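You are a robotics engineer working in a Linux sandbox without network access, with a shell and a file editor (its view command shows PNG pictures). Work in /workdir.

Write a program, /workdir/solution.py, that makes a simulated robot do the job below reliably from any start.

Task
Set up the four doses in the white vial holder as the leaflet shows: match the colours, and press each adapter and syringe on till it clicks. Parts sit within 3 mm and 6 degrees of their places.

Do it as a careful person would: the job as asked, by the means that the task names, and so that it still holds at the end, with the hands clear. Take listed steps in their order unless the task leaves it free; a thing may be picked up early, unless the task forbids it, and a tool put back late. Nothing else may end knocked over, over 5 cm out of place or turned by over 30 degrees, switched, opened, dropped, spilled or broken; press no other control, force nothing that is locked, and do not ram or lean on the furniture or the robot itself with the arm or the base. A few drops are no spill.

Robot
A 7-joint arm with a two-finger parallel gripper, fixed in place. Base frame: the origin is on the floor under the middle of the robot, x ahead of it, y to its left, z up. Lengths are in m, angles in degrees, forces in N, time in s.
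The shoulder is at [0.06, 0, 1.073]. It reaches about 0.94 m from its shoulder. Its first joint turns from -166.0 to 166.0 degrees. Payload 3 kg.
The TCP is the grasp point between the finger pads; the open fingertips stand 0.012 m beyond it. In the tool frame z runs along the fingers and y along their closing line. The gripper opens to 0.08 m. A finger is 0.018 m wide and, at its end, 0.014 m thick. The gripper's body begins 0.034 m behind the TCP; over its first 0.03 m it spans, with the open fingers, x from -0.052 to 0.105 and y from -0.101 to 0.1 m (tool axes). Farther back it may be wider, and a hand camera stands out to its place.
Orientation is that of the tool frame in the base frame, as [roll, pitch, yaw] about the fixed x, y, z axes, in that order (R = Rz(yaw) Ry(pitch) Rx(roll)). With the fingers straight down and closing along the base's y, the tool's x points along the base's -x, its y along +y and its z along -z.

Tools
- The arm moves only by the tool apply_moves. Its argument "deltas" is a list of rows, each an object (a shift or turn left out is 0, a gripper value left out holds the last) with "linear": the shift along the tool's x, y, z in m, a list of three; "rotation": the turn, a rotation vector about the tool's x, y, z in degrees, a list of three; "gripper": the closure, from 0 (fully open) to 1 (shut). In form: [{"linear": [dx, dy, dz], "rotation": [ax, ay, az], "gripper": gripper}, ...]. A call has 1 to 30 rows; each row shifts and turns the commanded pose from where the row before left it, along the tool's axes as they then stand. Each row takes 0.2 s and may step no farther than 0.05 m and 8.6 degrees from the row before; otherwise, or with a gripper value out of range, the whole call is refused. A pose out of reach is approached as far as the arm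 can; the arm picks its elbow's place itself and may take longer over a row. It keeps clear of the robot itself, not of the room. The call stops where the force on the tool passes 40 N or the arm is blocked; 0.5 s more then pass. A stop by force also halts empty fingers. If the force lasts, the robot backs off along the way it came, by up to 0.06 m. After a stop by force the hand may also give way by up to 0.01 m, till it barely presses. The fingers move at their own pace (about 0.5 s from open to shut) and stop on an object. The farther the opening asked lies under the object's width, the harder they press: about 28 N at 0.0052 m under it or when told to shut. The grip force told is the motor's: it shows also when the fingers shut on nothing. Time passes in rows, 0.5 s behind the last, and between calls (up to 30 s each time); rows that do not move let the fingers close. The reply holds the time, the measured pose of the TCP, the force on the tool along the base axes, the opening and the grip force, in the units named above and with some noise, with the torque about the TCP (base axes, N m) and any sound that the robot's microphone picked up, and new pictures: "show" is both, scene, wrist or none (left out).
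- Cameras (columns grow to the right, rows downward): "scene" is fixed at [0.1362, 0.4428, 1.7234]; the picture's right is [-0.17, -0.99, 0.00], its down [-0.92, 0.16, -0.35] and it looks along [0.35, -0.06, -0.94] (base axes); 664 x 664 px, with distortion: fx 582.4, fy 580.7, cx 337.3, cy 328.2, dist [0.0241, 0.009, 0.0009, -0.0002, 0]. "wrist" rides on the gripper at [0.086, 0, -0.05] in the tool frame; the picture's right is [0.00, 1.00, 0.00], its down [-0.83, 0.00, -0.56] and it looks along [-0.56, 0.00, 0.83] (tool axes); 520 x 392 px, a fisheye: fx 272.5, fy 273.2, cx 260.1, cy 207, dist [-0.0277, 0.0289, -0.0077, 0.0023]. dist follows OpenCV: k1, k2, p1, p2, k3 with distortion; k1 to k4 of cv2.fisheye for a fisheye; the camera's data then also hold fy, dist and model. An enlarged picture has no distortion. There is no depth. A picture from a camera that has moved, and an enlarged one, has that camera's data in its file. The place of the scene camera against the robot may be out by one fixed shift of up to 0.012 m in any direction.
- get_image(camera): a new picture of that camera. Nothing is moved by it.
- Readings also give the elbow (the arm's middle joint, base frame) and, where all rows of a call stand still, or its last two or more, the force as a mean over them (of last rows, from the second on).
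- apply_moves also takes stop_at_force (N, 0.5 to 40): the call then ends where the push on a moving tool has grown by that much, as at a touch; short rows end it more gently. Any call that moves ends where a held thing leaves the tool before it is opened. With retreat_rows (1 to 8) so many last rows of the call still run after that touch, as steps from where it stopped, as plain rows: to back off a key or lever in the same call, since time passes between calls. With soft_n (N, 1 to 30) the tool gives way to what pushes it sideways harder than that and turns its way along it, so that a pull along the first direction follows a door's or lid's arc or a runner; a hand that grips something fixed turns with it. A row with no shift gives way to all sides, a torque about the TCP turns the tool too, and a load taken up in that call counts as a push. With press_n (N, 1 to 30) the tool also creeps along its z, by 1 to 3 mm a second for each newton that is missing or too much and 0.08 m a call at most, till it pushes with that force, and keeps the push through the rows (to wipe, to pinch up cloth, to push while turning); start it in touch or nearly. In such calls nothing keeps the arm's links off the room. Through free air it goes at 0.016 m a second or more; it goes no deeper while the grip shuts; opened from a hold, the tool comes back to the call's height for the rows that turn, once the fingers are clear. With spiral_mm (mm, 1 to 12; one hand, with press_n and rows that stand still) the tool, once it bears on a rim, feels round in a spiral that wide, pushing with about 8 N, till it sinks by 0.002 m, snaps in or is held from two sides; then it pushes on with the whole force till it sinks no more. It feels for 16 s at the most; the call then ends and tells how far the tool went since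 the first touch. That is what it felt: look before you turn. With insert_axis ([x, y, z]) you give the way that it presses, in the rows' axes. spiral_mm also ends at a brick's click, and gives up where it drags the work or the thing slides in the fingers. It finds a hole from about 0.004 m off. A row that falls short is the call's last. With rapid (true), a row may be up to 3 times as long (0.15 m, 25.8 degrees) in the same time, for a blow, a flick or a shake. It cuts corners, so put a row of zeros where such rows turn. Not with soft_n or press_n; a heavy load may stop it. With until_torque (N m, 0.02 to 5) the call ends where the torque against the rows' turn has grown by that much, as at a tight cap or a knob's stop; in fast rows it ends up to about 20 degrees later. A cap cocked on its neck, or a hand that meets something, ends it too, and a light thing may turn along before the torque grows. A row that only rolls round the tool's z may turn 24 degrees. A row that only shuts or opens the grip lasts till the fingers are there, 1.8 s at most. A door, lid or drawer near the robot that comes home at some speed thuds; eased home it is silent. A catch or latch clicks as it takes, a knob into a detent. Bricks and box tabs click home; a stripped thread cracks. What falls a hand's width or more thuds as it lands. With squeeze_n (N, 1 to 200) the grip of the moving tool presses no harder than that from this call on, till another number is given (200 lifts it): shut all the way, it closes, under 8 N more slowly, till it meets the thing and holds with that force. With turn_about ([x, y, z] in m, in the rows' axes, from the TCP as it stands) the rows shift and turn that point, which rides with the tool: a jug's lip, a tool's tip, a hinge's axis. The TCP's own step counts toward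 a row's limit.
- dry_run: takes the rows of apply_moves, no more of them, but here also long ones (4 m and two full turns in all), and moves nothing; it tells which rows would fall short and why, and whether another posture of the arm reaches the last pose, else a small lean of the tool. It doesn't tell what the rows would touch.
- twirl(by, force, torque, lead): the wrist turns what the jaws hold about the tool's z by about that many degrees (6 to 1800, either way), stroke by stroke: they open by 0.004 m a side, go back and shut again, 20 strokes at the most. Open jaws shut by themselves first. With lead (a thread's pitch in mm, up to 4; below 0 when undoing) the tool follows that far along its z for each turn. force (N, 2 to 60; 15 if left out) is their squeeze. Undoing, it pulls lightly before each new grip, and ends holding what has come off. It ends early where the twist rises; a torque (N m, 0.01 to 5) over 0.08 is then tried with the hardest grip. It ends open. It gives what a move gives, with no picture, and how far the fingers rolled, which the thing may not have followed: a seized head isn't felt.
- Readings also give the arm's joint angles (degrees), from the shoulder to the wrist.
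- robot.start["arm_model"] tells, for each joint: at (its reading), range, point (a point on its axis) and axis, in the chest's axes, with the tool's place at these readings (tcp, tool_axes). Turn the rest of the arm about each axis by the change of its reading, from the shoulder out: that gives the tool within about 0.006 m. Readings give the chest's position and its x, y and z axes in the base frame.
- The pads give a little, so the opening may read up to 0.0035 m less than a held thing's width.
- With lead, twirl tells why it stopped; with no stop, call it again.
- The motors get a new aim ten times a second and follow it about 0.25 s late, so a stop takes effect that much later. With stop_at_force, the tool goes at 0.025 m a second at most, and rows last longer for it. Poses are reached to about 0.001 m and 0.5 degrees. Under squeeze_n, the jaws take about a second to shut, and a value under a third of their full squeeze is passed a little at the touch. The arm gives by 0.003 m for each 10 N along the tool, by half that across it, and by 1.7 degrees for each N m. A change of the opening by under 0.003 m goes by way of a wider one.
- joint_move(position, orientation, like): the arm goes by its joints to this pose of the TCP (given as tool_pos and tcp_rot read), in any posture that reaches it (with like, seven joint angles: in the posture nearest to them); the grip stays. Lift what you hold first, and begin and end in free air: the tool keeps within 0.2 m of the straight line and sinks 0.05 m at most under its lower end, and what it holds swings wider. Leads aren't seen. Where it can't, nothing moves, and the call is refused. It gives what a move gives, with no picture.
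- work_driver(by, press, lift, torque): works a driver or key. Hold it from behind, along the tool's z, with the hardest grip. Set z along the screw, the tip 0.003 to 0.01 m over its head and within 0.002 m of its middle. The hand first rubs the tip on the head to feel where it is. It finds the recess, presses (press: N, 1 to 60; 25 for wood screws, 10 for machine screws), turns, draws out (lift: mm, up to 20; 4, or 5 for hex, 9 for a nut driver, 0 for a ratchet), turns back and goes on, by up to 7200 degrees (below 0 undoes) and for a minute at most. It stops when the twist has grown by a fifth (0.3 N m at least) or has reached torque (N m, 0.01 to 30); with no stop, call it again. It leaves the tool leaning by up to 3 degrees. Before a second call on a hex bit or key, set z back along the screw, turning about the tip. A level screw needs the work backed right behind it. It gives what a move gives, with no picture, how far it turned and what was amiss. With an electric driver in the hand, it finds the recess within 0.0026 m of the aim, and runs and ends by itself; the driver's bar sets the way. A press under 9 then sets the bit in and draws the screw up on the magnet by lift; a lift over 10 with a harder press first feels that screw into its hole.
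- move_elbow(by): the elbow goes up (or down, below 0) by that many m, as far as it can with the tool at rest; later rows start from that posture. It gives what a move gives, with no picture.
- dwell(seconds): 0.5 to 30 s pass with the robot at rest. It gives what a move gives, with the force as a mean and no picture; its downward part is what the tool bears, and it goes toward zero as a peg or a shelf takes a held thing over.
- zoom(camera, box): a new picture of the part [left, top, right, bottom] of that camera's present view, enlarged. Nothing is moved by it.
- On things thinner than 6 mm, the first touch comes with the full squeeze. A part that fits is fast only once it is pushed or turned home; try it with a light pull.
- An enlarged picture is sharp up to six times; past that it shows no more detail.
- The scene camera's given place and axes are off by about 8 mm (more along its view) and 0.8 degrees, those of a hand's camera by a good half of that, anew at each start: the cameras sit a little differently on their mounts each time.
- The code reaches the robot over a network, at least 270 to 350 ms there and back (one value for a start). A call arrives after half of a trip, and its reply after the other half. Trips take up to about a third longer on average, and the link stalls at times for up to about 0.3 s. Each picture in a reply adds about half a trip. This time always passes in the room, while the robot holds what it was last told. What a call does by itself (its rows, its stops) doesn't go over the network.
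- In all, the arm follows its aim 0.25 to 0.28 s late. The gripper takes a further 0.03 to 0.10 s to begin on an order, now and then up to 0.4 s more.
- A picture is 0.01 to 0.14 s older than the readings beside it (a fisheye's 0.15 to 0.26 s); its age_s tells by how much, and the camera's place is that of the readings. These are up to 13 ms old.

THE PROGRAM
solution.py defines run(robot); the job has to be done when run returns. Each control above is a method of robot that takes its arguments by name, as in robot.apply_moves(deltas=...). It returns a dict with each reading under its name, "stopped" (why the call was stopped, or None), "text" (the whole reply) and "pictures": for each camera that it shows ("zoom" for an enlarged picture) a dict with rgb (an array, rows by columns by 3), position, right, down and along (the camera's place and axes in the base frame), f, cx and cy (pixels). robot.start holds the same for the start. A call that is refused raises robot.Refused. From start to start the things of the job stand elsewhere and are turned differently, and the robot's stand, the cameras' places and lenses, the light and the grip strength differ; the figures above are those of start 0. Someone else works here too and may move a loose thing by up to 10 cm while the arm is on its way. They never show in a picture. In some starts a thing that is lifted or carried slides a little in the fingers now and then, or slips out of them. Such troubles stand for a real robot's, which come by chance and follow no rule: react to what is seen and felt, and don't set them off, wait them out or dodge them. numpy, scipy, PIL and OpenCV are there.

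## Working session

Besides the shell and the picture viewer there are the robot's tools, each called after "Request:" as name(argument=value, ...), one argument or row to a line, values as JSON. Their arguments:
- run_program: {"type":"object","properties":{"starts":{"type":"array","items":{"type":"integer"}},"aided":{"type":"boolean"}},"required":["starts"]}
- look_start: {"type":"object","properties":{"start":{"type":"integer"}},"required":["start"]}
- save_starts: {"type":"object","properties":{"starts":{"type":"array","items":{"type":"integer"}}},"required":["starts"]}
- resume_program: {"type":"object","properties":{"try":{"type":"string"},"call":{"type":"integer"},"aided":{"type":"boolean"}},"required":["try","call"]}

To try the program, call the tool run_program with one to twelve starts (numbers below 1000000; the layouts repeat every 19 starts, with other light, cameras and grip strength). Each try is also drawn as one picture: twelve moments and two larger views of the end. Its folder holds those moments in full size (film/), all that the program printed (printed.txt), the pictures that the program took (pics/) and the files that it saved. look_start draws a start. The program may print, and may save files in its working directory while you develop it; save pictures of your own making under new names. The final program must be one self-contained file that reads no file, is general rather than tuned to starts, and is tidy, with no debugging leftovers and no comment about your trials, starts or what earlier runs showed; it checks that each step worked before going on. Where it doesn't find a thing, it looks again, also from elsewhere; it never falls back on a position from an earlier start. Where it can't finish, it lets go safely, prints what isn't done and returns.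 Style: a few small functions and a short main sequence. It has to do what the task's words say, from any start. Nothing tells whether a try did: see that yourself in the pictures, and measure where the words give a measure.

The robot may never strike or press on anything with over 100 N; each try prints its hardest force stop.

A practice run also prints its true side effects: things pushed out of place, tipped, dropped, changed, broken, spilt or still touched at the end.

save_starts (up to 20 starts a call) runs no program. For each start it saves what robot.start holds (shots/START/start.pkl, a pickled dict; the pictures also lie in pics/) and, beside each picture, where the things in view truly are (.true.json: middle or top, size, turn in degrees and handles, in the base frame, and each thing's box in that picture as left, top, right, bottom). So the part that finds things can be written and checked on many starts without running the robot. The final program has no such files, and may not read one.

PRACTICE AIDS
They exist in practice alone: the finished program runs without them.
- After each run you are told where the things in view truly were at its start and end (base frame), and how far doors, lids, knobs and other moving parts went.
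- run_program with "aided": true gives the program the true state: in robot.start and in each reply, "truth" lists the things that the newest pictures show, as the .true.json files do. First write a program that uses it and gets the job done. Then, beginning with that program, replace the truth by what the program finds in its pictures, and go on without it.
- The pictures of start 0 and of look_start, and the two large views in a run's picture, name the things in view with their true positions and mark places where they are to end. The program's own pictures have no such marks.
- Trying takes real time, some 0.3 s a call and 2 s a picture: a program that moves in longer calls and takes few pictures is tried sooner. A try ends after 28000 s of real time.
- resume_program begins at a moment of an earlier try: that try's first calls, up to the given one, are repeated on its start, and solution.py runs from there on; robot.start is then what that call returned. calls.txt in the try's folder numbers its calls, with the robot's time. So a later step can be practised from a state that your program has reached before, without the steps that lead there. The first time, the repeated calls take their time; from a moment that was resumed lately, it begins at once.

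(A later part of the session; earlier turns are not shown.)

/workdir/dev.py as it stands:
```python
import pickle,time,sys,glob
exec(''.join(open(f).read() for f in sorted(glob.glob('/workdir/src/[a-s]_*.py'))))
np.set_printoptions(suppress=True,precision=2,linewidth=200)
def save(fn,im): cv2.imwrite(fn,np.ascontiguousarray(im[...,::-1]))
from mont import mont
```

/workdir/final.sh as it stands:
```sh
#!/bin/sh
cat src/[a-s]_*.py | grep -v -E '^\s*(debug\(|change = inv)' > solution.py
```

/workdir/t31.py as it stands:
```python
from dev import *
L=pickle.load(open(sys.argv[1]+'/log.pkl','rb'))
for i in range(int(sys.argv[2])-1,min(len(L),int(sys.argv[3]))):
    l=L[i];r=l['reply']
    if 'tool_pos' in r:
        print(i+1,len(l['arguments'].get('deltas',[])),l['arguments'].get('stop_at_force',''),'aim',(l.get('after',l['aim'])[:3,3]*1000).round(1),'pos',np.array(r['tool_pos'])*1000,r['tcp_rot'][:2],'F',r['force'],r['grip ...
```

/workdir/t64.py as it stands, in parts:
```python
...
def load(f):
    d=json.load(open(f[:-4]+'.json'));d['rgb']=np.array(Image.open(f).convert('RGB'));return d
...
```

```bash
cd /workdir; sed -n 1,40p runs/046_start1038/notes.txt; python t31.py runs/046_start1038 22 56; grep -h "slid down" runs/046_*/notes.txt | cut -c1-120 | head -60
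```

```text
[24] holder [351.7 577.2 740. ] -44.9671 0.0001 [  1.8  -3.9 -12.5   1.1  -3.1  -1.7] 1.0043
[24]   stock vial 0 [0.83, 0.38, 0.29]
[24]   stock vial 1 [0.88, 0.53, 0.31]
[24]   stock vial 2 [0.85, 0.29, 0.43]
[24]   stock vial 3 [0.79, 0.3, 0.31]
[24]   stock plate None [1.0, 0.13, 0.13]
[24]   stock adapter 0 [0.92, 0.27, 0.13, 0.1]
[24]   stock adapter 1 [0.9, 0.21, 0.12, 0.14]
[24]   stock adapter 2 [0.93, 0.25, 0.1, 0.09]
[24]   stock adapter 3 [0.93, 0.22, 0.08, 0.11]
[24]   stock syringe 0 [0.89, 0.3]
[24]   stock syringe 1 [0.88, 0.34]
[24]   stock syringe 2 [0.89, 0.27]
[24]   stock syringe 3 [0.89, 0.33]
[24] pick vial 0 -10 0 0 0.0340
[26]   hover 0.0000 [0. 0. 0.] 0.0000
[26] TROUBLE vial 0 it is no longer where it was seen
[44]   stock vial 0 [0.85, 0.39, 0.3]
[44]   stock vial 1 [0.86, 0.55, 0.3]
[44]   stock vial 2 [0.88, 0.26, 0.32]
[44]   stock vial 3 [0.81, 0.24, 0.2]
[44]   stock plate None [0.99, 0.17, 0.13]
[44]   stock adapter 0 [0.88, 0.28, 0.14, 0.15]
[44]   stock adapter 1 [0.9, 0.26, 0.11, 0.15]
[44]   stock adapter 2 [0.9, 0.31, 0.2, 0.18]
[44]   stock adapter 3 [0.9, 0.3, 0.12, 0.16]
[44]   stock syringe 0 [0.85, 0.37]
[44]   stock syringe 1 [0.86, 0.44]
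[44]   stock syringe 2 [0.85, 0.3]
[44]   stock syringe 3 [0.88, 0.38]
[44] pick vial 0 90 30 0 0.0471
[45] TROUBLE vial 0 the arm was stopped on its way
[63]   stock vial 0 [0.74, 0.58, 0.38]
[63]   stock vial 1 [0.85, 0.6, 0.34]
[63]   stock vial 2 [0.85, 0.28, 0.43]
[63]   stock vial 3 [0.78, 0.3, 0.28]
[63]   stock plate None [1.0, 0.17, 0.14]
[63]   stock adapter 0 [0.9, 0.26, 0.18, 0.1]
[63]   stock adapter 1 [0.91, 0.17, 0.15, 0.17]
[63]   stock adapter 2 [0.9, 0.32, 0.16, 0.15]
23 13  aim [393.3 536.7 930. ] pos [393.8 537.5 929.9] [-179.8, 0.0] F [0.1, 0.5, -0.1] 0.0798 0.1  
25 13  aim [224.3 766.6 859. ] pos [226.  764.8 861.2] [-179.8, 0.0] F [0.6, 0.0, 0.8] 0.0598 0.2  
27 3  aim [224.3 766.6 899. ] pos [224.3 765.9 899.6] [-179.8, 0.0] F [-0.1, 0.1, -0.6] 0.0598 0.0  
28 4  aim [ 222.1  756.3 1040. ] pos [ 223.9  758.  1039.1] [-179.8, 0.1] F [0.0, 0.4, -0.9] 0.0598 0.1  
29 0  aim [ 222.1  756.3 1040. ] pos [ 221.5  756.3 1040.7] [-179.9, 0.1] F [-0.5, -0.7, 0.1] 0.0598 0.1  
30 16  aim [ 281.1  506.4 1040. ] pos [ 282.3  506.6 1040.2] [179.9, -15.2] F [1.1, -0.3, -0.2] 0.08 0.1  
32 9  aim [ 408.4  379.2 1060. ] pos [ 410.   377.8 1058.2] [-179.8, -19.9] F [0.0, 0.4, 0.4] 0.08 0.1  
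34 0  aim [ 408.4  379.2 1060. ] pos [ 408.6  379.4 1059.7] [-179.8, -19.9] F [-0.6, -0.1, 0.0] 0.08 0.1  
35 9  aim [ 535.6  478.3 1060. ] pos [ 536.5  478.  1059.7] [179.8, -20.3] F [-0.3, -0.1, 0.3] 0.08 0.0  
37 12  aim [ 472.   527.7 1060. ] pos [ 472.7  527.9 1060.6] [179.5, -25.0] F [0.1, 0.6, -0.2] 0.08 0.0  
39 15  aim [ 394.1  619.6 1060. ] pos [ 393.2  619.  1061.8] [179.7, 0.0] F [-0.6, 0.9, -0.6] 0.08 0.0  
41 11  aim [ 260.6  724.7 1040. ] pos [ 259.6  726.3 1041.6] [-180.0, -15.3] F [1.1, 0.6, -0.2] 0.08 0.1  
43 10  aim [ 167.9  619.5 1040. ] pos [ 167.   619.3 1041. ] [179.8, -19.9] F [0.1, 0.1, -0.5] 0.08 0.0  
45 30  aim [ 183.8  688.2 1041.3] pos [ 183.8  688.2 1041.3] [-179.9, -22.8] F [-0.7, -0.4, 0.4] 0.0602 0.2  
46 3  aim [ 183.   685.8 1046.9] pos [ 183.   685.8 1046.9] [180.0, -23.0] F [-0.6, 0.2, -0.5] 0.0602 0.0  
47 1  aim [ 180.6  672.5 1046.9] pos [ 180.2  672.6 1047.3] [179.7, -23.1] F [-1.0, 0.6, -0.5] 0.0602 0.0  
48 0  aim [ 180.6  672.5 1046.9] pos [ 180.   672.5 1047. ] [-179.9, -23.1] F [-0.1, 0.3, 0.4] 0.0602 0.1  
49 12  aim [ 288.2  456.9 1040. ] pos [ 288.4  457.2 1037.7] [179.9, -14.8] F [0.0, 0.2, -0.1] 0.0797 0.1  
51 9  aim [ 415.5  329.7 1060. ] pos [ 415.6  330.2 1058.6] [179.8, -20.1] F [0.7, -0.3, -0.6] 0.0797 0.0  
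53 9  aim [ 542.7  428.8 1060. ] pos [ 542.8  427.9 1056.6] [179.8, -20.2] F [0.4, -0.1, -0.1] 0.0797 0.0  
55 0  aim [ 542.7  428.8 1060. ] pos [ 543.   428.1 1060.1] [179.9, -20.1] F [-0.2, -0.4, -0.3] 0.0797 0.2  
56 12  aim [ 479.1  478.3 1060. ] pos [ 479.2  479.1 1060.5] [-180.0, -25.1] F [0.1, 0.2, 0.1] 0.0797 0.1  
[265]   slid down 0.0004 -0.0035 [-0.1, 0.6, 0.0] None
[287]   slid down 0.0005 -0.0036 [0.7, -0.6, 0.0] None
[309]   slid down 0 -0.0037 [0.3, -0.3, -1.0] None
[331]   slid down 0.0003 -0.0033 [0.0, 0.8, 1.0] None
[268]   slid down 0.0007 -0.0039 [0.7, 0.4, 0.6] None
[290]   slid down 0.0006 -0.0039 [0.3, 0.6, -0.2] None
[312]   slid down 0.0006 -0.0037 [-0.3, -0.2, -0.1] None
[334]   slid down 0.0013 -0.0041 [-0.5, 0.2, -0.2] None
[284]   slid down 0 -0.0031 [0.3, -0.6, 1.4] None
[306]   slid down 0 -0.0035 [0.0, -0.1, 0.0] None
[328]   slid down 0 -0.0027 [0.2, -1.0, 0.6] None
[350]   slid down 0 -0.0037 [0.4, 0.1, 0.1] None
[263]   slid down 0.0000 -0.0032 [-1.1, -0.1, -0.3] None
[285]   slid down 0.0007 -0.0036 [0.2, 0.1, -0.4] None
[307]   slid down 0.0006 -0.0037 [-0.8, 0.3, -0.4] None
[329]   slid down 0.0007 -0.0032 [0.4, -0.1, -0.6] None
[279]   slid down 0.0131 -0.0010 [0.0, -0.2, 26.2] None
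[284]   slid down 0.0131 -0.0197 [-0.9, -0.8, 7.6] None
[306]   slid down 0.0129 -0.0151 [-0.5, 0.3, 0.1] None
[328]   slid down 0.0006 -0.0032 [-0.6, -0.4, 0.3] None
[350]   slid down 0.0010 -0.0045 [-0.5, 0.0, -0.5] None
[265]   slid down 0.0005 -0.0039 [0.2, 0.6, 0.2] None
[287]   slid down 0 -0.0038 [0.4, 0.0, -0.1] None
[309]   slid down 0 -0.0034 [0.2, -0.1, -0.2] None
[331]   slid down 0.0001 -0.0037 [-0.4, -1.1, 0.9] None
[240]   slid down 0 -0.0033 [0.2, 0.5, 0.1] None
[262]   slid down 0.0000 -0.0030 [-0.2, -0.3, 0.9] None
[284]   slid down 0.0012 -0.0035 [-0.7, 1.0, -0.3] None
[306]   slid down 0.0001 -0.0033 [-0.2, -1.0, 0.1] None
[264]   slid down 0.0004 -0.0035 [-0.4, 0.3, 0.7] None
[286]   slid down 0.0005 -0.0034 [-0.5, 0.4, -0.4] None
[308]   slid down 0.0002 -0.0032 [-0.4, -1.0, -0.4] None
[330]   slid down 0.0003 -0.0039 [-0.2, -0.3, 0.2] None
[274]   slid down 0.0005 -0.0038 [0.0, 0.7, -0.2] None
[296]   slid down 0.0004 -0.0030 [-0.2, -0.8, -0.6] None
[318]   slid down 0.0007 -0.0032 [-1.0, 0.4, 0.2] None
[340]   slid down 0.0007 -0.0040 [0.1, 0.0, -0.3] None
[302]   slid down 0 -0.0040 [0.6, -0.2, 1.0] None
[324]   slid down 0 -0.0028 [0.1, 0.2, -0.1] None
[346]   slid down 0 -0.0028 [-0.2, -0.3, -0.9] None
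[368]   slid down 0 -0.0026 [-0.7, 1.3, -0.3] None
[266]   slid down 0.0002 -0.0028 [0.5, 0.3, 0.5] None
[288]   slid down 0.0006 -0.0037 [-0.1, -0.2, -0.8] None
[310]   slid down 0.0007 -0.0041 [-0.1, 0.2, 0.6] None
[332]   slid down 0.0007 -0.0037 [-1.0, -0.7, 0.1] None
[301]   slid down 0.0001 -0.0033 [0.1, 0.2, -0.3] None
[323]   slid down 0.0007 -0.0041 [-0.4, 0.1, 0.5] None
[345]   slid down 0.0005 -0.0035 [-0.1, -0.3, 0.8] None
[367]   slid down 0.0006 -0.0036 [0.3, -0.4, 0.2] None
```

```bash
cd /workdir; python - <<'E'
from dev import *
L=pickle.load(open('runs/046_start1038/log.pkl','rb'))
for i in (44,45,46,47):
    print(i+1,L[i]['control'],L[i]['reply']['text'][:700].replace('\n',' | '));print()
E
sed -n 40,60p runs/046_start1038/notes.txt; cat src/d_room.py src/e_bench.py
```

```text
45 apply_moves time: 144.2 | tool_pos: [0.1838, 0.6882, 1.0413] | tcp_rot: [-179.9, -22.8, -80.4] | force: [-0.7, -0.4, 0.4] | moment: [0.01, 0.01, -0.03] | grip_width: 0.0602 | grasp_force: 0.2 | joint angles: [78.9, 59.9, 11.4, 27.2, -16.6, 115.2, -17.2] | elbow: [0.1038, 0.3135, 1.1629] | out of reach, approached as far as the arm can: row 9 (row 9: the arm is stretched; short by 0.012 m and 8.0 degrees) | joints allow a turn about the tool's z of: [140.0, -190.0] | chest position: [-0.0, 0.0, 1.0729] | chest axes: [[1.0, 0.0001, 0.0], [-0.0001, 1.0, 0.0], [0.0, 0.0, 1.0]]

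46 apply_moves time: 145.2 | tool_pos: [0.183, 0.6858, 1.0469] | tcp_rot: [180.0, -23.0, -80.5] | force: [-0.6, 0.2, -0.5] | moment: [0.0, 0.0, 0.01] | grip_width: 0.0602 | grasp_force: 0.0 | joint angles: [78.8, 59.0, 11.6, 28.0, -16.5, 115.5, -17.0] | elbow: [0.1039, 0.3096, 1.1654] | out of reach, approached as far as the arm can: row 1 (row 1: the arm is stretched; short by 0.008 m and 0.0 degrees) | joints allow a turn about the tool's z of: [140.0, -190.0] | chest position: [-0.0, 0.0, 1.0729] | chest axes: [[1.0, 0.0, 0.0], [0.0, 1.0, 0.0], [0.0, 0.0, 1.0]]

47 apply_moves time: 146.4 | tool_pos: [0.1802, 0.6726, 1.0473] | tcp_rot: [179.7, -23.1, -80.3] | force: [-1.0, 0.6, -0.5] | moment: [0.01, -0.01, -0.01] | grip_width: 0.0602 | grasp_force: 0.0 | joint angles: [70.4, 49.7, 24.6, 47.3, -23.0, 108.6, -12.0] | elbow: [0.1266, 0.2829, 1.2212] | joints allow a turn about the tool's z of: [140.0, -200.0] | chest position: [-0.0, -0.0001, 1.0729] | chest axes: [[1.0, 0.0, 0.0], [0.0, 1.0, 0.0], [0.0, 0.0, 1.0]]

48 joint_move time: 148.1 | tool_pos: [0.18, 0.6725, 1.047] | tcp_rot: [-179.9, -23.1, -80.4] | force: [-0.1, 0.3, 0.4] | moment: [0.03, -0.05, 0.0] | grip_width: 0.0602 | grasp_force: 0.1 | joint angles: [80.5, 47.3, 3.4, 48.5, -9.2, 106.3, -17.2] | elbow: [0.1024, 0.2829, 1.2295] | chest position: [-0.0, 0.0, 1.0729] | chest axes: [[1.0, 0.0, 0.0], [0.0, 1.0, 0.0], [0.0, 0.0, 1.0]]

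[63]   stock adapter 2 [0.9, 0.32, 0.16, 0.15]
[63]   stock adapter 3 [0.91, 0.24, 0.21, 0.15]
[63]   stock syringe 0 [0.8, 0.39]
[63]   stock syringe 1 [0.82, 0.34]
[63]   stock syringe 2 [0.85, 0.42]
[63]   stock syringe 3 [0.87, 0.33]
[63] pick vial 0 90 30 0 0.0477
[67]   hover 0.8556 [1.9 0.1 0.2] 0.1000
[74]   held 0.0191 0.9400 [0.6 0.6 1.4] tilt 0.2 yaw -0.0 [0. 0. 0.]
[75]   weight [-0.31, -0.18, -0.57]
[76]   held 0.0191 0.9300 [-0.   0.1  0.2] tilt 0.1 yaw -0.0 [0. 0. 0.]
[76]   carry 20 0.0162
[78]   held 0.0191 0.9000 [-0.   0.1 -0.2] tilt -0.1 yaw 0.0 [0. 0. 0.]
[81]   over [0.2 0.2]
[83]   held 0.0191 1.0000 [ 0.  -0.1  0.1] tilt 0.0 yaw -0.0 [0. 0. 0.]
[83]   pressed [-0.2  0.5  1.8] 0.1000 []
[85] pick vial 1 70 0 0 0.0228
[87]   hover 1.0000 [-0.1  0.1  0.4] 0.5000
[94]   held 0.0191 0.9900 [0.7 0.9 0.5] tilt -0.5 yaw 0.0 [0. 0. 0.]
[95]   weight [0.07, 0.08, -0.44]
[96]   held 0.0191 1.0000 [ 0. -0. -0.] tilt -0.1 yaw -0.0 [0. 0. 0.]


# ---------------------------------------------------------------- room for the hand

def column(radius, top):
    """Points on an upright cylinder that stands at the origin."""
    rim = np.vstack([circle(np.zeros(3), radius, 12)[:, :3], np.zeros(3)])
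    return np.vstack([rim + rise * UP for rise in np.linspace(0, top, int(top / 0.008) + 2)])


def slab(length, breadth, top):
    """Points on the top of a box that stands at the origin."""
    u, v = np.meshgrid(*(np.linspace(-size / 2, size / 2, int(size / 0.008) + 2) for size in (length, breadth)))
    return np.stack([u.ravel(), v.ravel(), top + 0 * u.ravel()], 1)


@cache
def shape(kind):
    """Points on a part, in its own frame."""
    if kind == "plate":
        return np.vstack([slab(0.282, 0.051, top) for top in (0, PLATE_TOP)])
    return np.vstack([column(radius, top) for radius, top in KINDS[kind].profile])


def bounds(points):
    """The box round the points, by its middle and half size."""
    low, high = points.min(0, keepdims=True), points.max(0, keepdims=True)
    return (low + high) / 2, (high - low) / 2


def hand_boxes(opening):
    """The hand in the tool frame: fingers, body, camera and wrist, each box by its middle and half size."""
    finger = np.array([[(-0.010, 0, -0.006), (0.010, 0.015, 0.012)],
                       [(-0.011, 0, -0.016), (0.011, 0.022, -0.006)],
                       [(-0.011, 0, -0.036), (0.011, 0.027, -0.016)]]) + (0, opening / 2, 0)
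    body = np.array([[(-0.024, -0.103, -0.05), (0.024, 0.103, -0.034)],
                     [(-0.033, -0.103, -0.11), (0.033, 0.103, -0.048)],
                     [(0.0, -0.025, -0.11), (0.106, 0.025, -0.05)],
                     [(-0.055, -0.06, -0.3), (0.11, 0.06, -0.06)]])
    corners = np.vstack([finger, finger * (1, -1, 1), body])
    return corners.mean(1), np.ptp(corners, axis=1) / 2


def gap(T, boxes, points):
    """The least distance from the boxes, set at pose T, to the points; below 0 where they overlap."""
    out = np.abs(put(inv(T), points)[:, None] - boxes[0]) - boxes[1]
    return (np.linalg.norm(np.maximum(out, 0), axis=2) + np.minimum(out.max(2), 0)).min()


def stretch(T):
    """By how much the pose is too far from the shoulder (above 0) or too near it (below 0)."""
    flange = put(T, (0, 0, -0.21)) - SHOULDER
    x, y, z = flange @ T[:3, :3]
    return max(np.hypot(np.hypot(x, y) - 0.088, z) - 0.708, 0) + min(np.hypot(*flange[:2]) - 0.315, 0)


def in_reach(T):
    """Whether the arm gets to this pose, and a little above it, with its last joint well within its range."""
    return abs(wrist_yaw(T) - easiest_yaw(T)) < 145 and not stretch(T) and not stretch(shifted(T, 0.07 * UP))


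def reachable(T):
    """The pose, drawn in or pushed out as far as the arm needs."""
    for _ in range(4):
        T = shifted(T, -stretch(T) * unit((T[:3, 3] - SHOULDER) * [1, 1, 0]))
    return T


# ---------------------------------------------------------------- the bench

class Bench:
    """What is known of the things on the table, and the looks that tell it."""

    def __init__(self, arm):
        self.arm = arm
        self.holder = self.leaflet = self.stand_yaw = None
        self.places, self.done = {}, set()
        self.load = self.held = self.opening = None

    @property
    def holding(self):
        return self.load is not None and self.arm.width > KINDS[self.load.kind].width / 2

    def seat(self, part):
        return self.holder @ pose((0 if part == PLATE else WELLS[part.colour], 0, KINDS[part.kind].seat))

    def in_stand(self):
        return [part for part, T in self.places.items() if part.kind == "syringe" and T[2, 3] < TABLE + 0.05]

    def obstacles(self, without=None):
        """Points on all that the hand has to keep clear of."""
        post = np.vstack([column(0.0065, 0.063), column(0.004, 0.077)])
        points = [put(self.holder, np.vstack([slab(0.29, 0.084, HOLDER_TOP)] + [post + (u, 0, 0) for u in POSTS]))]
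        points += [put(T, shape(part.kind)) for part, T in self.places.items() if part != without]
        points += [put(self.places[part], slab(0.06, 0.056, 0.034)) for part in self.in_stand()]
        if self.leaflet is not None:
            points.append(put(self.leaflet @ pose((0, -0.005, 0), roll=70), slab(0.42, 0.28, 0) + (0, 0.14, 0)))
        return np.vstack(points)

    def travel(self, goal, width=None):
        """Rises, crosses no higher than is needed to clear all things, and comes down to the goal."""
        arm, points = self.arm, self.obstacles(self.load)
        bodies = [(np.eye(4), hand_boxes(max(arm.width, width or 0)))]
        if self.load:
            bodies.append((self.held, bounds(shape(self.load.kind))))
        else:
            arm.unwind()
        for height in np.arange(max(arm.aim[2, 3], goal[2, 3]), TABLE + 0.4, 0.01):
            ends = [reachable(shifted(T, (height - T[2, 3]) * UP)) for T in (arm.aim, goal)]
            near = points[points[:, 2] > height - 0.16]
            gaps = (gap(T @ at, boxes, near) for T in line(*ends, 0.02) for at, boxes in bodies)
            if not len(near) or all(room > 0.012 for room in gaps):
                break
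        arrived = arm.move(*ends, goal, step=0.02 if self.load else 0.04, width=width, rest=2)
        if self.load and not self.holding:
            raise Trouble("it slipped out")
        if not arrived:
            raise Trouble("the arm was stopped on its way")

    def look_from(self, spots, box=None, aside=(0, 0)):
        views = []
        for u, v, height, yaw, lean in spots:
            self.travel(reachable(self.holder @ hand((u + aside[0], v + aside[1], height), yaw, lean)), width=0.08)
            views.append(self.arm.look(box))
        return views

    def find_holder(self):
        """Finds the holder roughly from afar, then exactly with the hand's camera; swings the arm to look again."""
        arm, home = self.arm, self.arm.home
        for swing in (-30, 20, -60, 0):
            score, self.holder = best_of(spot_holder(View(picture, Lens()), *WORK_AREA, 0.005, range(0, 360, 3))
                                         for picture in arm.state["pictures"].values())
            if score > 0.7:
                views = self.look_from(OVERVIEW + CLOSE_UPS)
                self.holder, misfit = calibrate(views[len(OVERVIEW):], self.holder)
                debug("holder", self.holder[:3, 3], yaw_of(self.holder), misfit, self.arm.lens.error, score)
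                if misfit < 0.0004:
                    learn_colours(views[len(OVERVIEW):], self.holder)
                    return self.take_stock([View(view.data, view.lens, view.opening) for view in views])
            arm.rise(home[2, 3] - arm.aim[2, 3])
            arm.move(pose(SHOULDER, swing) @ shifted(home, -SHOULDER), rest=2, show="both")
        raise Trouble("the holder was not found")

    def take_stock(self, views):
        """Notes where the leaflet is, and all parts that are not yet in their places."""
        score, leaflet = spot_leaflet(views, self.holder)
        if score > 0.35:
            self.leaflet = leaflet
        self.places = {part: self.places[part] for part in self.done}
        for kind in KINDS:
            wanted = [part for part in PARTS if part.kind == kind and part not in self.done]
            found = [spot_parts(views, kind, shifted(self.holder, rest * UP), 0.16 if k else 0.34)
                     for k, rest in enumerate(KINDS[kind].rests) if wanted]
            for part in wanted:
                score, place = best_of(finds[part.colour] for finds in found)
                debug("  stock", *part, [round(float(finds[part.colour][0]), 2) for finds in found])
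                if score < 0.7 and kind == "vial":
                    score, place = best_of([(score, place), spot_fallen(views, part.colour, self.holder)])
                    debug("  fallen", score, place[:3, 3], place[:3, 2])
                if score > 0.5:
                    self.places[part] = place
        row = [self.places[part][:3, 3] for part in self.in_stand()]
        if len(row) > (1 if self.stand_yaw is None else 2):
            along = np.linalg.svd(row - np.mean(row, 0))[2][0]
            self.stand_yaw = np.degrees(np.arctan2(along[0], -along[1]))
        if self.stand_yaw is not None:
            self.places.update({part: pose(self.places[part][:3, 3], self.stand_yaw) for part in self.in_stand()})

    def amiss(self, parts):
        """Looks at the holder from its front; returns those of the parts that do not show in their seats."""
        views = self.look_from(FRONT, MIDDLE)

        def seated(part):
            share, seen = fit_part(views, part, self.seat(part), SEATED)
            off = np.linalg.norm(put(seen, shape(part.kind)) - put(self.seat(part), shape(part.kind)), axis=1).max()
            debug("  seated", *part, round(share, 2), off)
            return share > 0.25 and off < (0.004 if part.kind == "adapter" else 0.006)
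        return [part for part in parts if not seated(part)]
```

```bash
cd /workdir; cp -r src tmp/src_v9; ./final.sh; python -m py_compile solution.py; wc -l solution.py; grep -n -i -E "debug|pickle|truth|open\(|\bstart [0-9]|trial" solution.py; awk 'length>120{print FILENAME": "FNR": "length}' solution.py; cat src/b_sight.py src/c_parts.py
```

```text
1157 solution.py


# ---------------------------------------------------------------- matching shapes

def grid(frame, half, pitch):
    """A square of points in the frame's x-y plane."""
    line = np.arange(-round(half / pitch), round(half / pitch) + 1) * pitch
    x, y = np.meshgrid(line, line)
    return put(frame, np.stack([x, y, 0 * x], -1))


def best_of(finds):
    """The pair of a score and a pose that has the best score."""
    return max(finds, key=lambda find: find[0])


def mean_over(image, mask):
    return cv2.filter2D(image.astype(np.float32), -1, (mask / mask.sum()).astype(np.float32))


def best_pose(layers, frame, reach, pitch, yaws, size=0.17):
    """Slides and turns a flat shape round the frame; returns the best score and its pose.

    Each layer is a function that gives a map's values at points and one that gives the shape's weights.
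    """
    points = grid(frame, reach + size, pitch)
    near = np.abs(put(inv(frame), points)).max(-1) <= reach
    images = [values(points).astype(np.float32) for values, _ in layers]
    best = (-np.inf, frame)
    for yaw in yaws:
        u, v, _ = np.moveaxis(grid(pose(yaw=-yaw), size, pitch), -1, 0)
        score = sum(cv2.filter2D(np.nan_to_num(image), -1, weights(u, v).astype(np.float32))
                    for image, (_, weights) in zip(images, layers))
        at = np.unravel_index(np.where(near, score, -np.inf).argmax(), score.shape)
        if score[at] > best[0]:
            best = (score[at], pose(points[at], yaw_of(frame) + yaw))
    return best


def contrast(plus, *minus):
    return plus / plus.sum() - sum(mask / mask.sum() for mask in minus) / len(minus)


def circle(centre, radius, count=32):
    """Points and directions of an outline; the brighter side lies outside, or inside if radius < 0."""
    angle = np.arange(count) * 2 * np.pi / count
    out = np.stack([np.cos(angle), np.sin(angle), 0 * angle], 1)
    return np.hstack([centre + radius * out, np.cross(out, UP)])


def rectangle(centre, length, breadth, counts=(8, 3)):
    sides = []
    for out in np.array([[0, 1, 0], [0, -1, 0], [1, 0, 0], [-1, 0, 0]]):
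        along = np.cross(out, UP)
        for part in np.linspace(-0.8, 0.8, counts[abs(out[0])]):
            sides.append([*(centre + (out + part * along) * [length / 2, breadth / 2, 0]), *along])
    return np.array(sides)


def edges(view, image, T, outline, reach):
    """Seeks the outline, set at pose T, up to reach to either side; returns a measure of misfit.

    The measure takes a new pose and gives each edge point's distance from it, in m at the thing.
    """
    points = put(T, outline[:, :3])
    at = view.project(points)
    along = unit(view.project(put(T, outline[:, :3] + 1e-4 * outline[:, 3:])) - at)
    across = np.stack([along[:, 1], -along[:, 0]], 1)
    scale = view.data["f"] / np.linalg.norm(points - view.camera[:3, 3], axis=1).mean()
    steps = np.arange(-round(2 * reach * scale) - 5, round(2 * reach * scale) + 6) / 2
    line = at[:, None] + steps[:, None] * across[:, None]
    profile = np.mean([pixels(image, line + side * along[:, None]) for side in (-1, 0, 1)], 0)
    slope = gaussian_filter1d(profile, 1.6, axis=1, order=1, mode="nearest")
    if image.ndim == 3:
        slope = np.linalg.norm(slope, axis=2)
    peak = np.nan_to_num(slope)[:, 4:-4].argmax(1) + 4
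    a, b, c = (slope[np.arange(len(peak)), peak + k] for k in (-1, 0, 1))
    seen = (b > 0.008) & (b >= a) & (b >= c)
    offset = steps[peak] + 0.25 * (a - c) / np.minimum(a - 2 * b + c, -1e-9)
    found = at + offset[:, None] * across
    return lambda T: ((view.project(put(T, outline[:, :3])) - found) * across).sum(1)[seen] / scale


def solve(misfit, spread, start=0.0):
    """The best step, each of whose values is expected to lie within its spread; stray edges count for little."""
    def costs(x):
        error = misfit(x * spread) / 2e-4
        return np.append(np.sign(error) * np.sqrt(0.5 * np.log1p(error ** 2)), x)
    return least_squares(costs, start / np.array(spread), method="lm").x * spread


# ---------------------------------------------------------------- the holder

def holder_shape(u, v):
    """Masks of the holder's coloured parts, of its white top and of the table round it."""
    du = np.where(np.abs(u) < 0.124, np.abs(u % 0.062 - 0.031), 1)
    marks = [(np.hypot(du, v) < 0.015 + m) | ((du < 0.02 + m / 2) & (np.abs(v - LABEL) < 0.005 + m / 2))
             for m in (0, 0.008)]
    within = [(np.abs(u) < 0.145 + m) & (np.abs(v) < 0.042 + m) for m in (-0.002, 0.006, 0.018)]
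    return marks[0], within[0] & ~marks[1], within[2] & ~within[1]


def spot_holder(view, frame, reach, pitch, yaws):
    def weights(order):
        return lambda u, v: contrast(*(holder_shape(u, v)[k] for k in order))
    layers = [(lambda points: view.sample(view.pale, points + HOLDER_TOP * UP), weights((1, 0, 2))),
              (lambda points: view.sample(view.vivid, points + HOLDER_TOP * UP), weights((0, 1, 2)))]
    return best_pose(layers, frame, reach, pitch, yaws)


HOLDER_OUTLINE = np.vstack([circle([u, 0, HOLDER_TOP], 0.0215) for u in WELLS]
                           + [rectangle([u, LABEL, HOLDER_TOP], 0.0437, 0.0127) for u in WELLS])


def calibrate(views, holder):
    """Fits the hand camera's mounting error to the pictures; returns the holder's exact pose and the misfit left."""
    lens = views[0].lens
    starts = [spot_holder(view, holder, 0.03, 0.002, range(-4, 5)) for view in views]
    pairs = [(view, T) for view, (score, T) in zip(views, starts) if score > 0.5]
    if len(pairs) < 4:
        return holder, np.inf
    for reach in (0.003, 0.0015, 0.001):
        misfits = [edges(view, view.pale, T, HOLDER_OUTLINE, reach) for view, T in pairs]

        def misfit(x):
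            lens.error = x[6:]
            return np.concatenate([measure(holder @ nudge(x[:6])) for measure in misfits])
        step = solve(misfit, FLAT + [0.004] * 3 + [0.007] * 3)
        rest = np.median(np.abs(misfit(step)))
        holder = holder @ nudge(step[:6])
        pairs = [(view, holder) for view, _ in pairs]
    return holder, rest


def learn_colours(views, holder):
    """Takes white from the holder's top, the four colours from its labels and the table's from beside it."""
    def colour(spots):
        points = put(holder, [(u, v, HOLDER_TOP) for u, v in spots])
        return np.nanmedian([view.sample(np.float32(view.data["rgb"]), points) for view in views], (0, 1))
    lens = views[0].lens
    lens.white = colour([(u, v) for u in (-0.062, 0, 0.062) for v in (-0.015, 0, 0.015, 0.03)])
    lens.colours = chroma(np.array([colour([(u + du, LABEL) for du in (-0.012, 0, 0.012)]) for u in WELLS])
                          / lens.white)
    around = [(u, v) for u in np.arange(-0.2, 0.15, 0.01) for v in np.arange(-0.2, -0.05, 0.01)]
    lens.table = chroma(colour(around) / lens.white)


# ---------------------------------------------------------------- the loose parts

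def evidence(view, kind, points, pitch):
    """How much the picture looks as if a part stood at each point: by its top, and by each colour."""
    @cache
    def shows(height, out=0.0, angle=0):
        side = put(pose(yaw=angle), unit((view.camera[:3, 3] - points) * [1, 1, 0]))
        spots = points + height * UP + out * side
        return np.where(view.hidden(spots)[..., None], -9, view.project(spots))

    def ring(image, height, inner, outer):
        radius = np.linalg.norm(grid(pose(), outer + pitch, pitch), axis=-1)
        mask = np.clip(np.minimum(outer - radius, radius - (inner or -1)) / pitch + 0.5, 0, 1)
        values = pixels(image, shows(height))
        return mean_over(np.nan_to_num(values), mask) + 0 * values

    def front(image, height, out):
        return np.mean([pixels(image, shows(height, out, angle)) for angle in (-45, 0, 45)], 0)

    pale, tints = view.pale, view.tints
    if kind == "vial":
        top = np.minimum((ring(pale, 0.0685, 0.0055, 0.009) - ring(pale, 0.0685, 0, 0.003)) / 0.12,
                         (0.25 - ring(view.vivid, 0.0685, 0, 0.009)) / 0.1)
        hues = (front(tints, 0.0375, 0.021) - np.maximum(front(tints, 0.015, 0.021), front(tints, 0.0685, 0.006))) / 0.5
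    elif kind == "adapter":
        dark = np.maximum(ring(pale, 0.034, 0, 0.003), ring(pale, 0.034, 0.009, 0.012))
        top = (ring(pale, 0.034, 0.0048, 0.007) - dark) / 0.15
        hues = (front(tints, 0.018, 0.012) - ring(tints, 0.018, 0.02, 0.024)) / 0.6
    else:
        top = (ring(pale, 0.0915, 0.007, 0.011) - ring(pale, 0.0915, 0.017, 0.021)) / 0.12
        hues = (ring(tints, 0.13, 0, 0.008) - ring(tints, 0.13, 0.011, 0.015)) / 0.7
    return np.clip([top, *np.moveaxis(hues, -1, 0)], -0.3, 1)


def spot_parts(views, kind, frame, reach, pitch=0.002):
    """For each colour, the best score and pose of a part that stands on the frame's plane."""
    if kind == "plate":
        score, plate = spot_plate(views, frame, reach, pitch, range(-90, 90, 2))
        return {None: (score / 0.55, plate)}
    points = grid(frame, reach + 0.03, pitch)
    signs = np.array([evidence(view, kind, points, pitch) for view in views])
    signs = np.maximum(np.nansum(signs, 0), 0) / (np.isfinite(signs).sum(0) + 0.7)
    near = np.abs(put(inv(frame), points)).max(-1) <= reach
    scores = np.sqrt(signs[0] * signs[1:]) * near
    return [(score.max(), pose(points.reshape(-1, 3)[score.argmax()], yaw_of(frame))) for score in scores]


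def merged(views, image_of, height):
    """A function that gives the mean, over the pictures, of a map at points raised by height."""
    def values(points):
        points = points + height * UP
        seen = np.array([np.where(view.hidden(points), np.nan, view.sample(image_of(view), points)) for view in views])
        return np.nansum(seen, 0) / np.maximum(np.isfinite(seen).sum(0), 1)
    return values


def spot_plate(views, frame, reach, pitch, yaws):
    def weights(u, v):
        hole = np.min([np.hypot(u - well, v) for well in WELLS], 0) - 0.0125
        rim = np.maximum(np.abs(u) - 0.141, np.abs(v) - 0.0255)
        plain = (hole > 0.004) & (rim < -0.004)
        return (contrast(np.abs(hole) < 0.8 * pitch, plain) + contrast(np.abs(rim) < 0.8 * pitch, plain)) / 2
    return best_pose([(merged(views, lambda view: view.sharp, PLATE_TOP), weights)], frame, reach, pitch, yaws)


def spot_fallen(views, colour, holder):
    """The best score and pose of a vial that lies on the table, found by its band and the white label under it."""
    def strip(u, v, low, high):
        return (u > low) & (u < high) & (np.abs(v) < 0.016)

    def band(u, v):
        return contrast(strip(u, v, -0.008, 0.008), strip(u, v, -0.03, -0.013), strip(u, v, 0.013, 0.024))

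    def label(u, v):
        return 0.3 * contrast(strip(u, v, -0.028, -0.013), strip(u, v, -0.008, 0.02))

    def beside_holder(image_of):
        values = merged(views, image_of, 0.033)
        return lambda points: values(points) * (np.abs(put(inv(holder), points))[..., :2] > (0.15, 0.047)).any(-1)
    layers = [(beside_holder(lambda view: view.tints[..., colour]), band),
              (beside_holder(lambda view: view.pale * view.covered), label)]
    score, middle = best_pose(layers, holder, 0.34, 0.002, range(0, 360, 10), 0.036)
    return score / 1.3, middle @ pose((-0.037, 0, 0)) @ LYING


def spot_leaflet(views, holder):
    """The middle of the leaflet's foot, with y pointing the way that it leans."""
    def weights(u, v):
        board = (np.abs(u) < 0.21) & (v > 0) & (v < 0.02)
        return contrast(board, (np.abs(u) < 0.225) & (np.abs(v) < 0.02) & ~board)
    layers = [(merged(views, lambda view: view.covered * view.pale, 0), weights)]
    return best_pose(layers, holder @ pose((0, 0.25, 0)), 0.15, 0.003, range(-30, 31), 0.23)


def arc(eye, radius, height, angles):
    """Points of a rim, their angles counted from the eye's side; brighter within and above if radius > 0."""
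    out = np.array([put(pose(yaw=angle), unit(eye * [1, 1, 0])) for angle in angles])
    return np.hstack([abs(radius) * out + height * UP, np.sign(radius) * np.cross(UP, out)])


def sides(eye, radius, low, high):
    """The two edges of a cylinder as the eye sees them; brighter within."""
    limit = np.degrees(np.arccos(min(radius / np.hypot(*eye[:2]), 0.9)))
    points = np.vstack([arc(eye, radius, height, (-limit, limit))[:, :3] for height in np.linspace(low, high, 8)])
    return np.hstack([points, np.sign(np.cross(eye, points) * UP)])


def outlines(view, part, T):
    """Pairs of a map and an outline by which the part can be measured."""
    if part == PLATE:
        rims = [circle([u, 0, PLATE_TOP], 0.0125) for u in WELLS]
        return [(view.rgb, np.vstack(rims + [rectangle([0, 0, PLATE_TOP], 0.282, 0.051, (24, 4))]))]
    colour, eye = view.lens.colours[part.colour], put(inv(T), view.camera[:3, 3])
    strength, front = view.hue @ colour / (colour @ colour), np.linspace(-60, 60, 21)
    if part.kind == "vial":
        band = [arc(eye, 0.0211, 0.0275, front), arc(eye, -0.0211, 0.04675, 0.75 * front),
                sides(eye, 0.0212, 0.03, 0.045)]
        return [(strength, np.vstack(band)), (view.pale, circle([0, 0, 0.0691], 0.00435))]
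    if part.kind == "adapter":
        skirt = [arc(eye, 0.0143, 0.0002, front), sides(eye, 0.01435, 0.001, 0.007), arc(eye, -0.0075, 0.021, front)]
        tops = [arc(eye, 0.0143, 0.0178, front[::2]), arc(eye, 0.0073, 0.0339, np.append(front[::2], 180 + front[::2]))]
        return [(np.minimum(strength, 0.75), np.vstack(skirt)), (view.rgb, np.vstack(tops))]
    band = [arc(eye, 0.0079, 0.0511, front), sides(eye, 0.008, 0.054, 0.072), arc(eye, -0.014, 0.0868, front[::2] / 5)]
    cap = [arc(eye, 0.009, 0.1297, np.append(front, 180 + 1.4 * front)),
           arc(eye, 0.009, 0.1273, (-80, -70, -60, 60, 70, 80))]
    flange = [(np.sign(eye[0]) * x, y, 0.0895, 1, 0, 0)
              for x in np.linspace(-0.002, 0.008, 8) for y in (-0.0084, 0.0084)]
    return [(strength, np.vstack(band)), (view.rgb, np.vstack(cap + flange))]


def fit_part(views, part, T, spread, about=None, reaches=(0.004, 0.002, 0.001)):
    """Sets the part's pose by its outline; returns the share of the outline in view that fits, and the pose.

    The spread tells how far it may be shifted and turned in the frame about, which is its own if none is given.
    """
    about, step = T if about is None else about, np.zeros(6)

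    def moved(x):
        return about @ nudge(x) @ inv(about) @ T

    def misfit(x):
        return np.concatenate([measure(moved(x)) for measure in misfits])
    for reach in reaches:
        shapes = [(view, *pair) for view in views for pair in outlines(view, part, moved(step))]
        misfits = [edges(view, image, moved(step), outline, reach) for view, image, outline in shapes]
        step = solve(misfit, spread, step)
    in_view = sum(np.isfinite(view.sample(view.pale, put(moved(step), outline[:, :3]))).sum()
                  for view, _, outline in shapes)
    return (np.abs(misfit(step)) < 0.0005).sum() / max(in_view, 40), moved(step)
```

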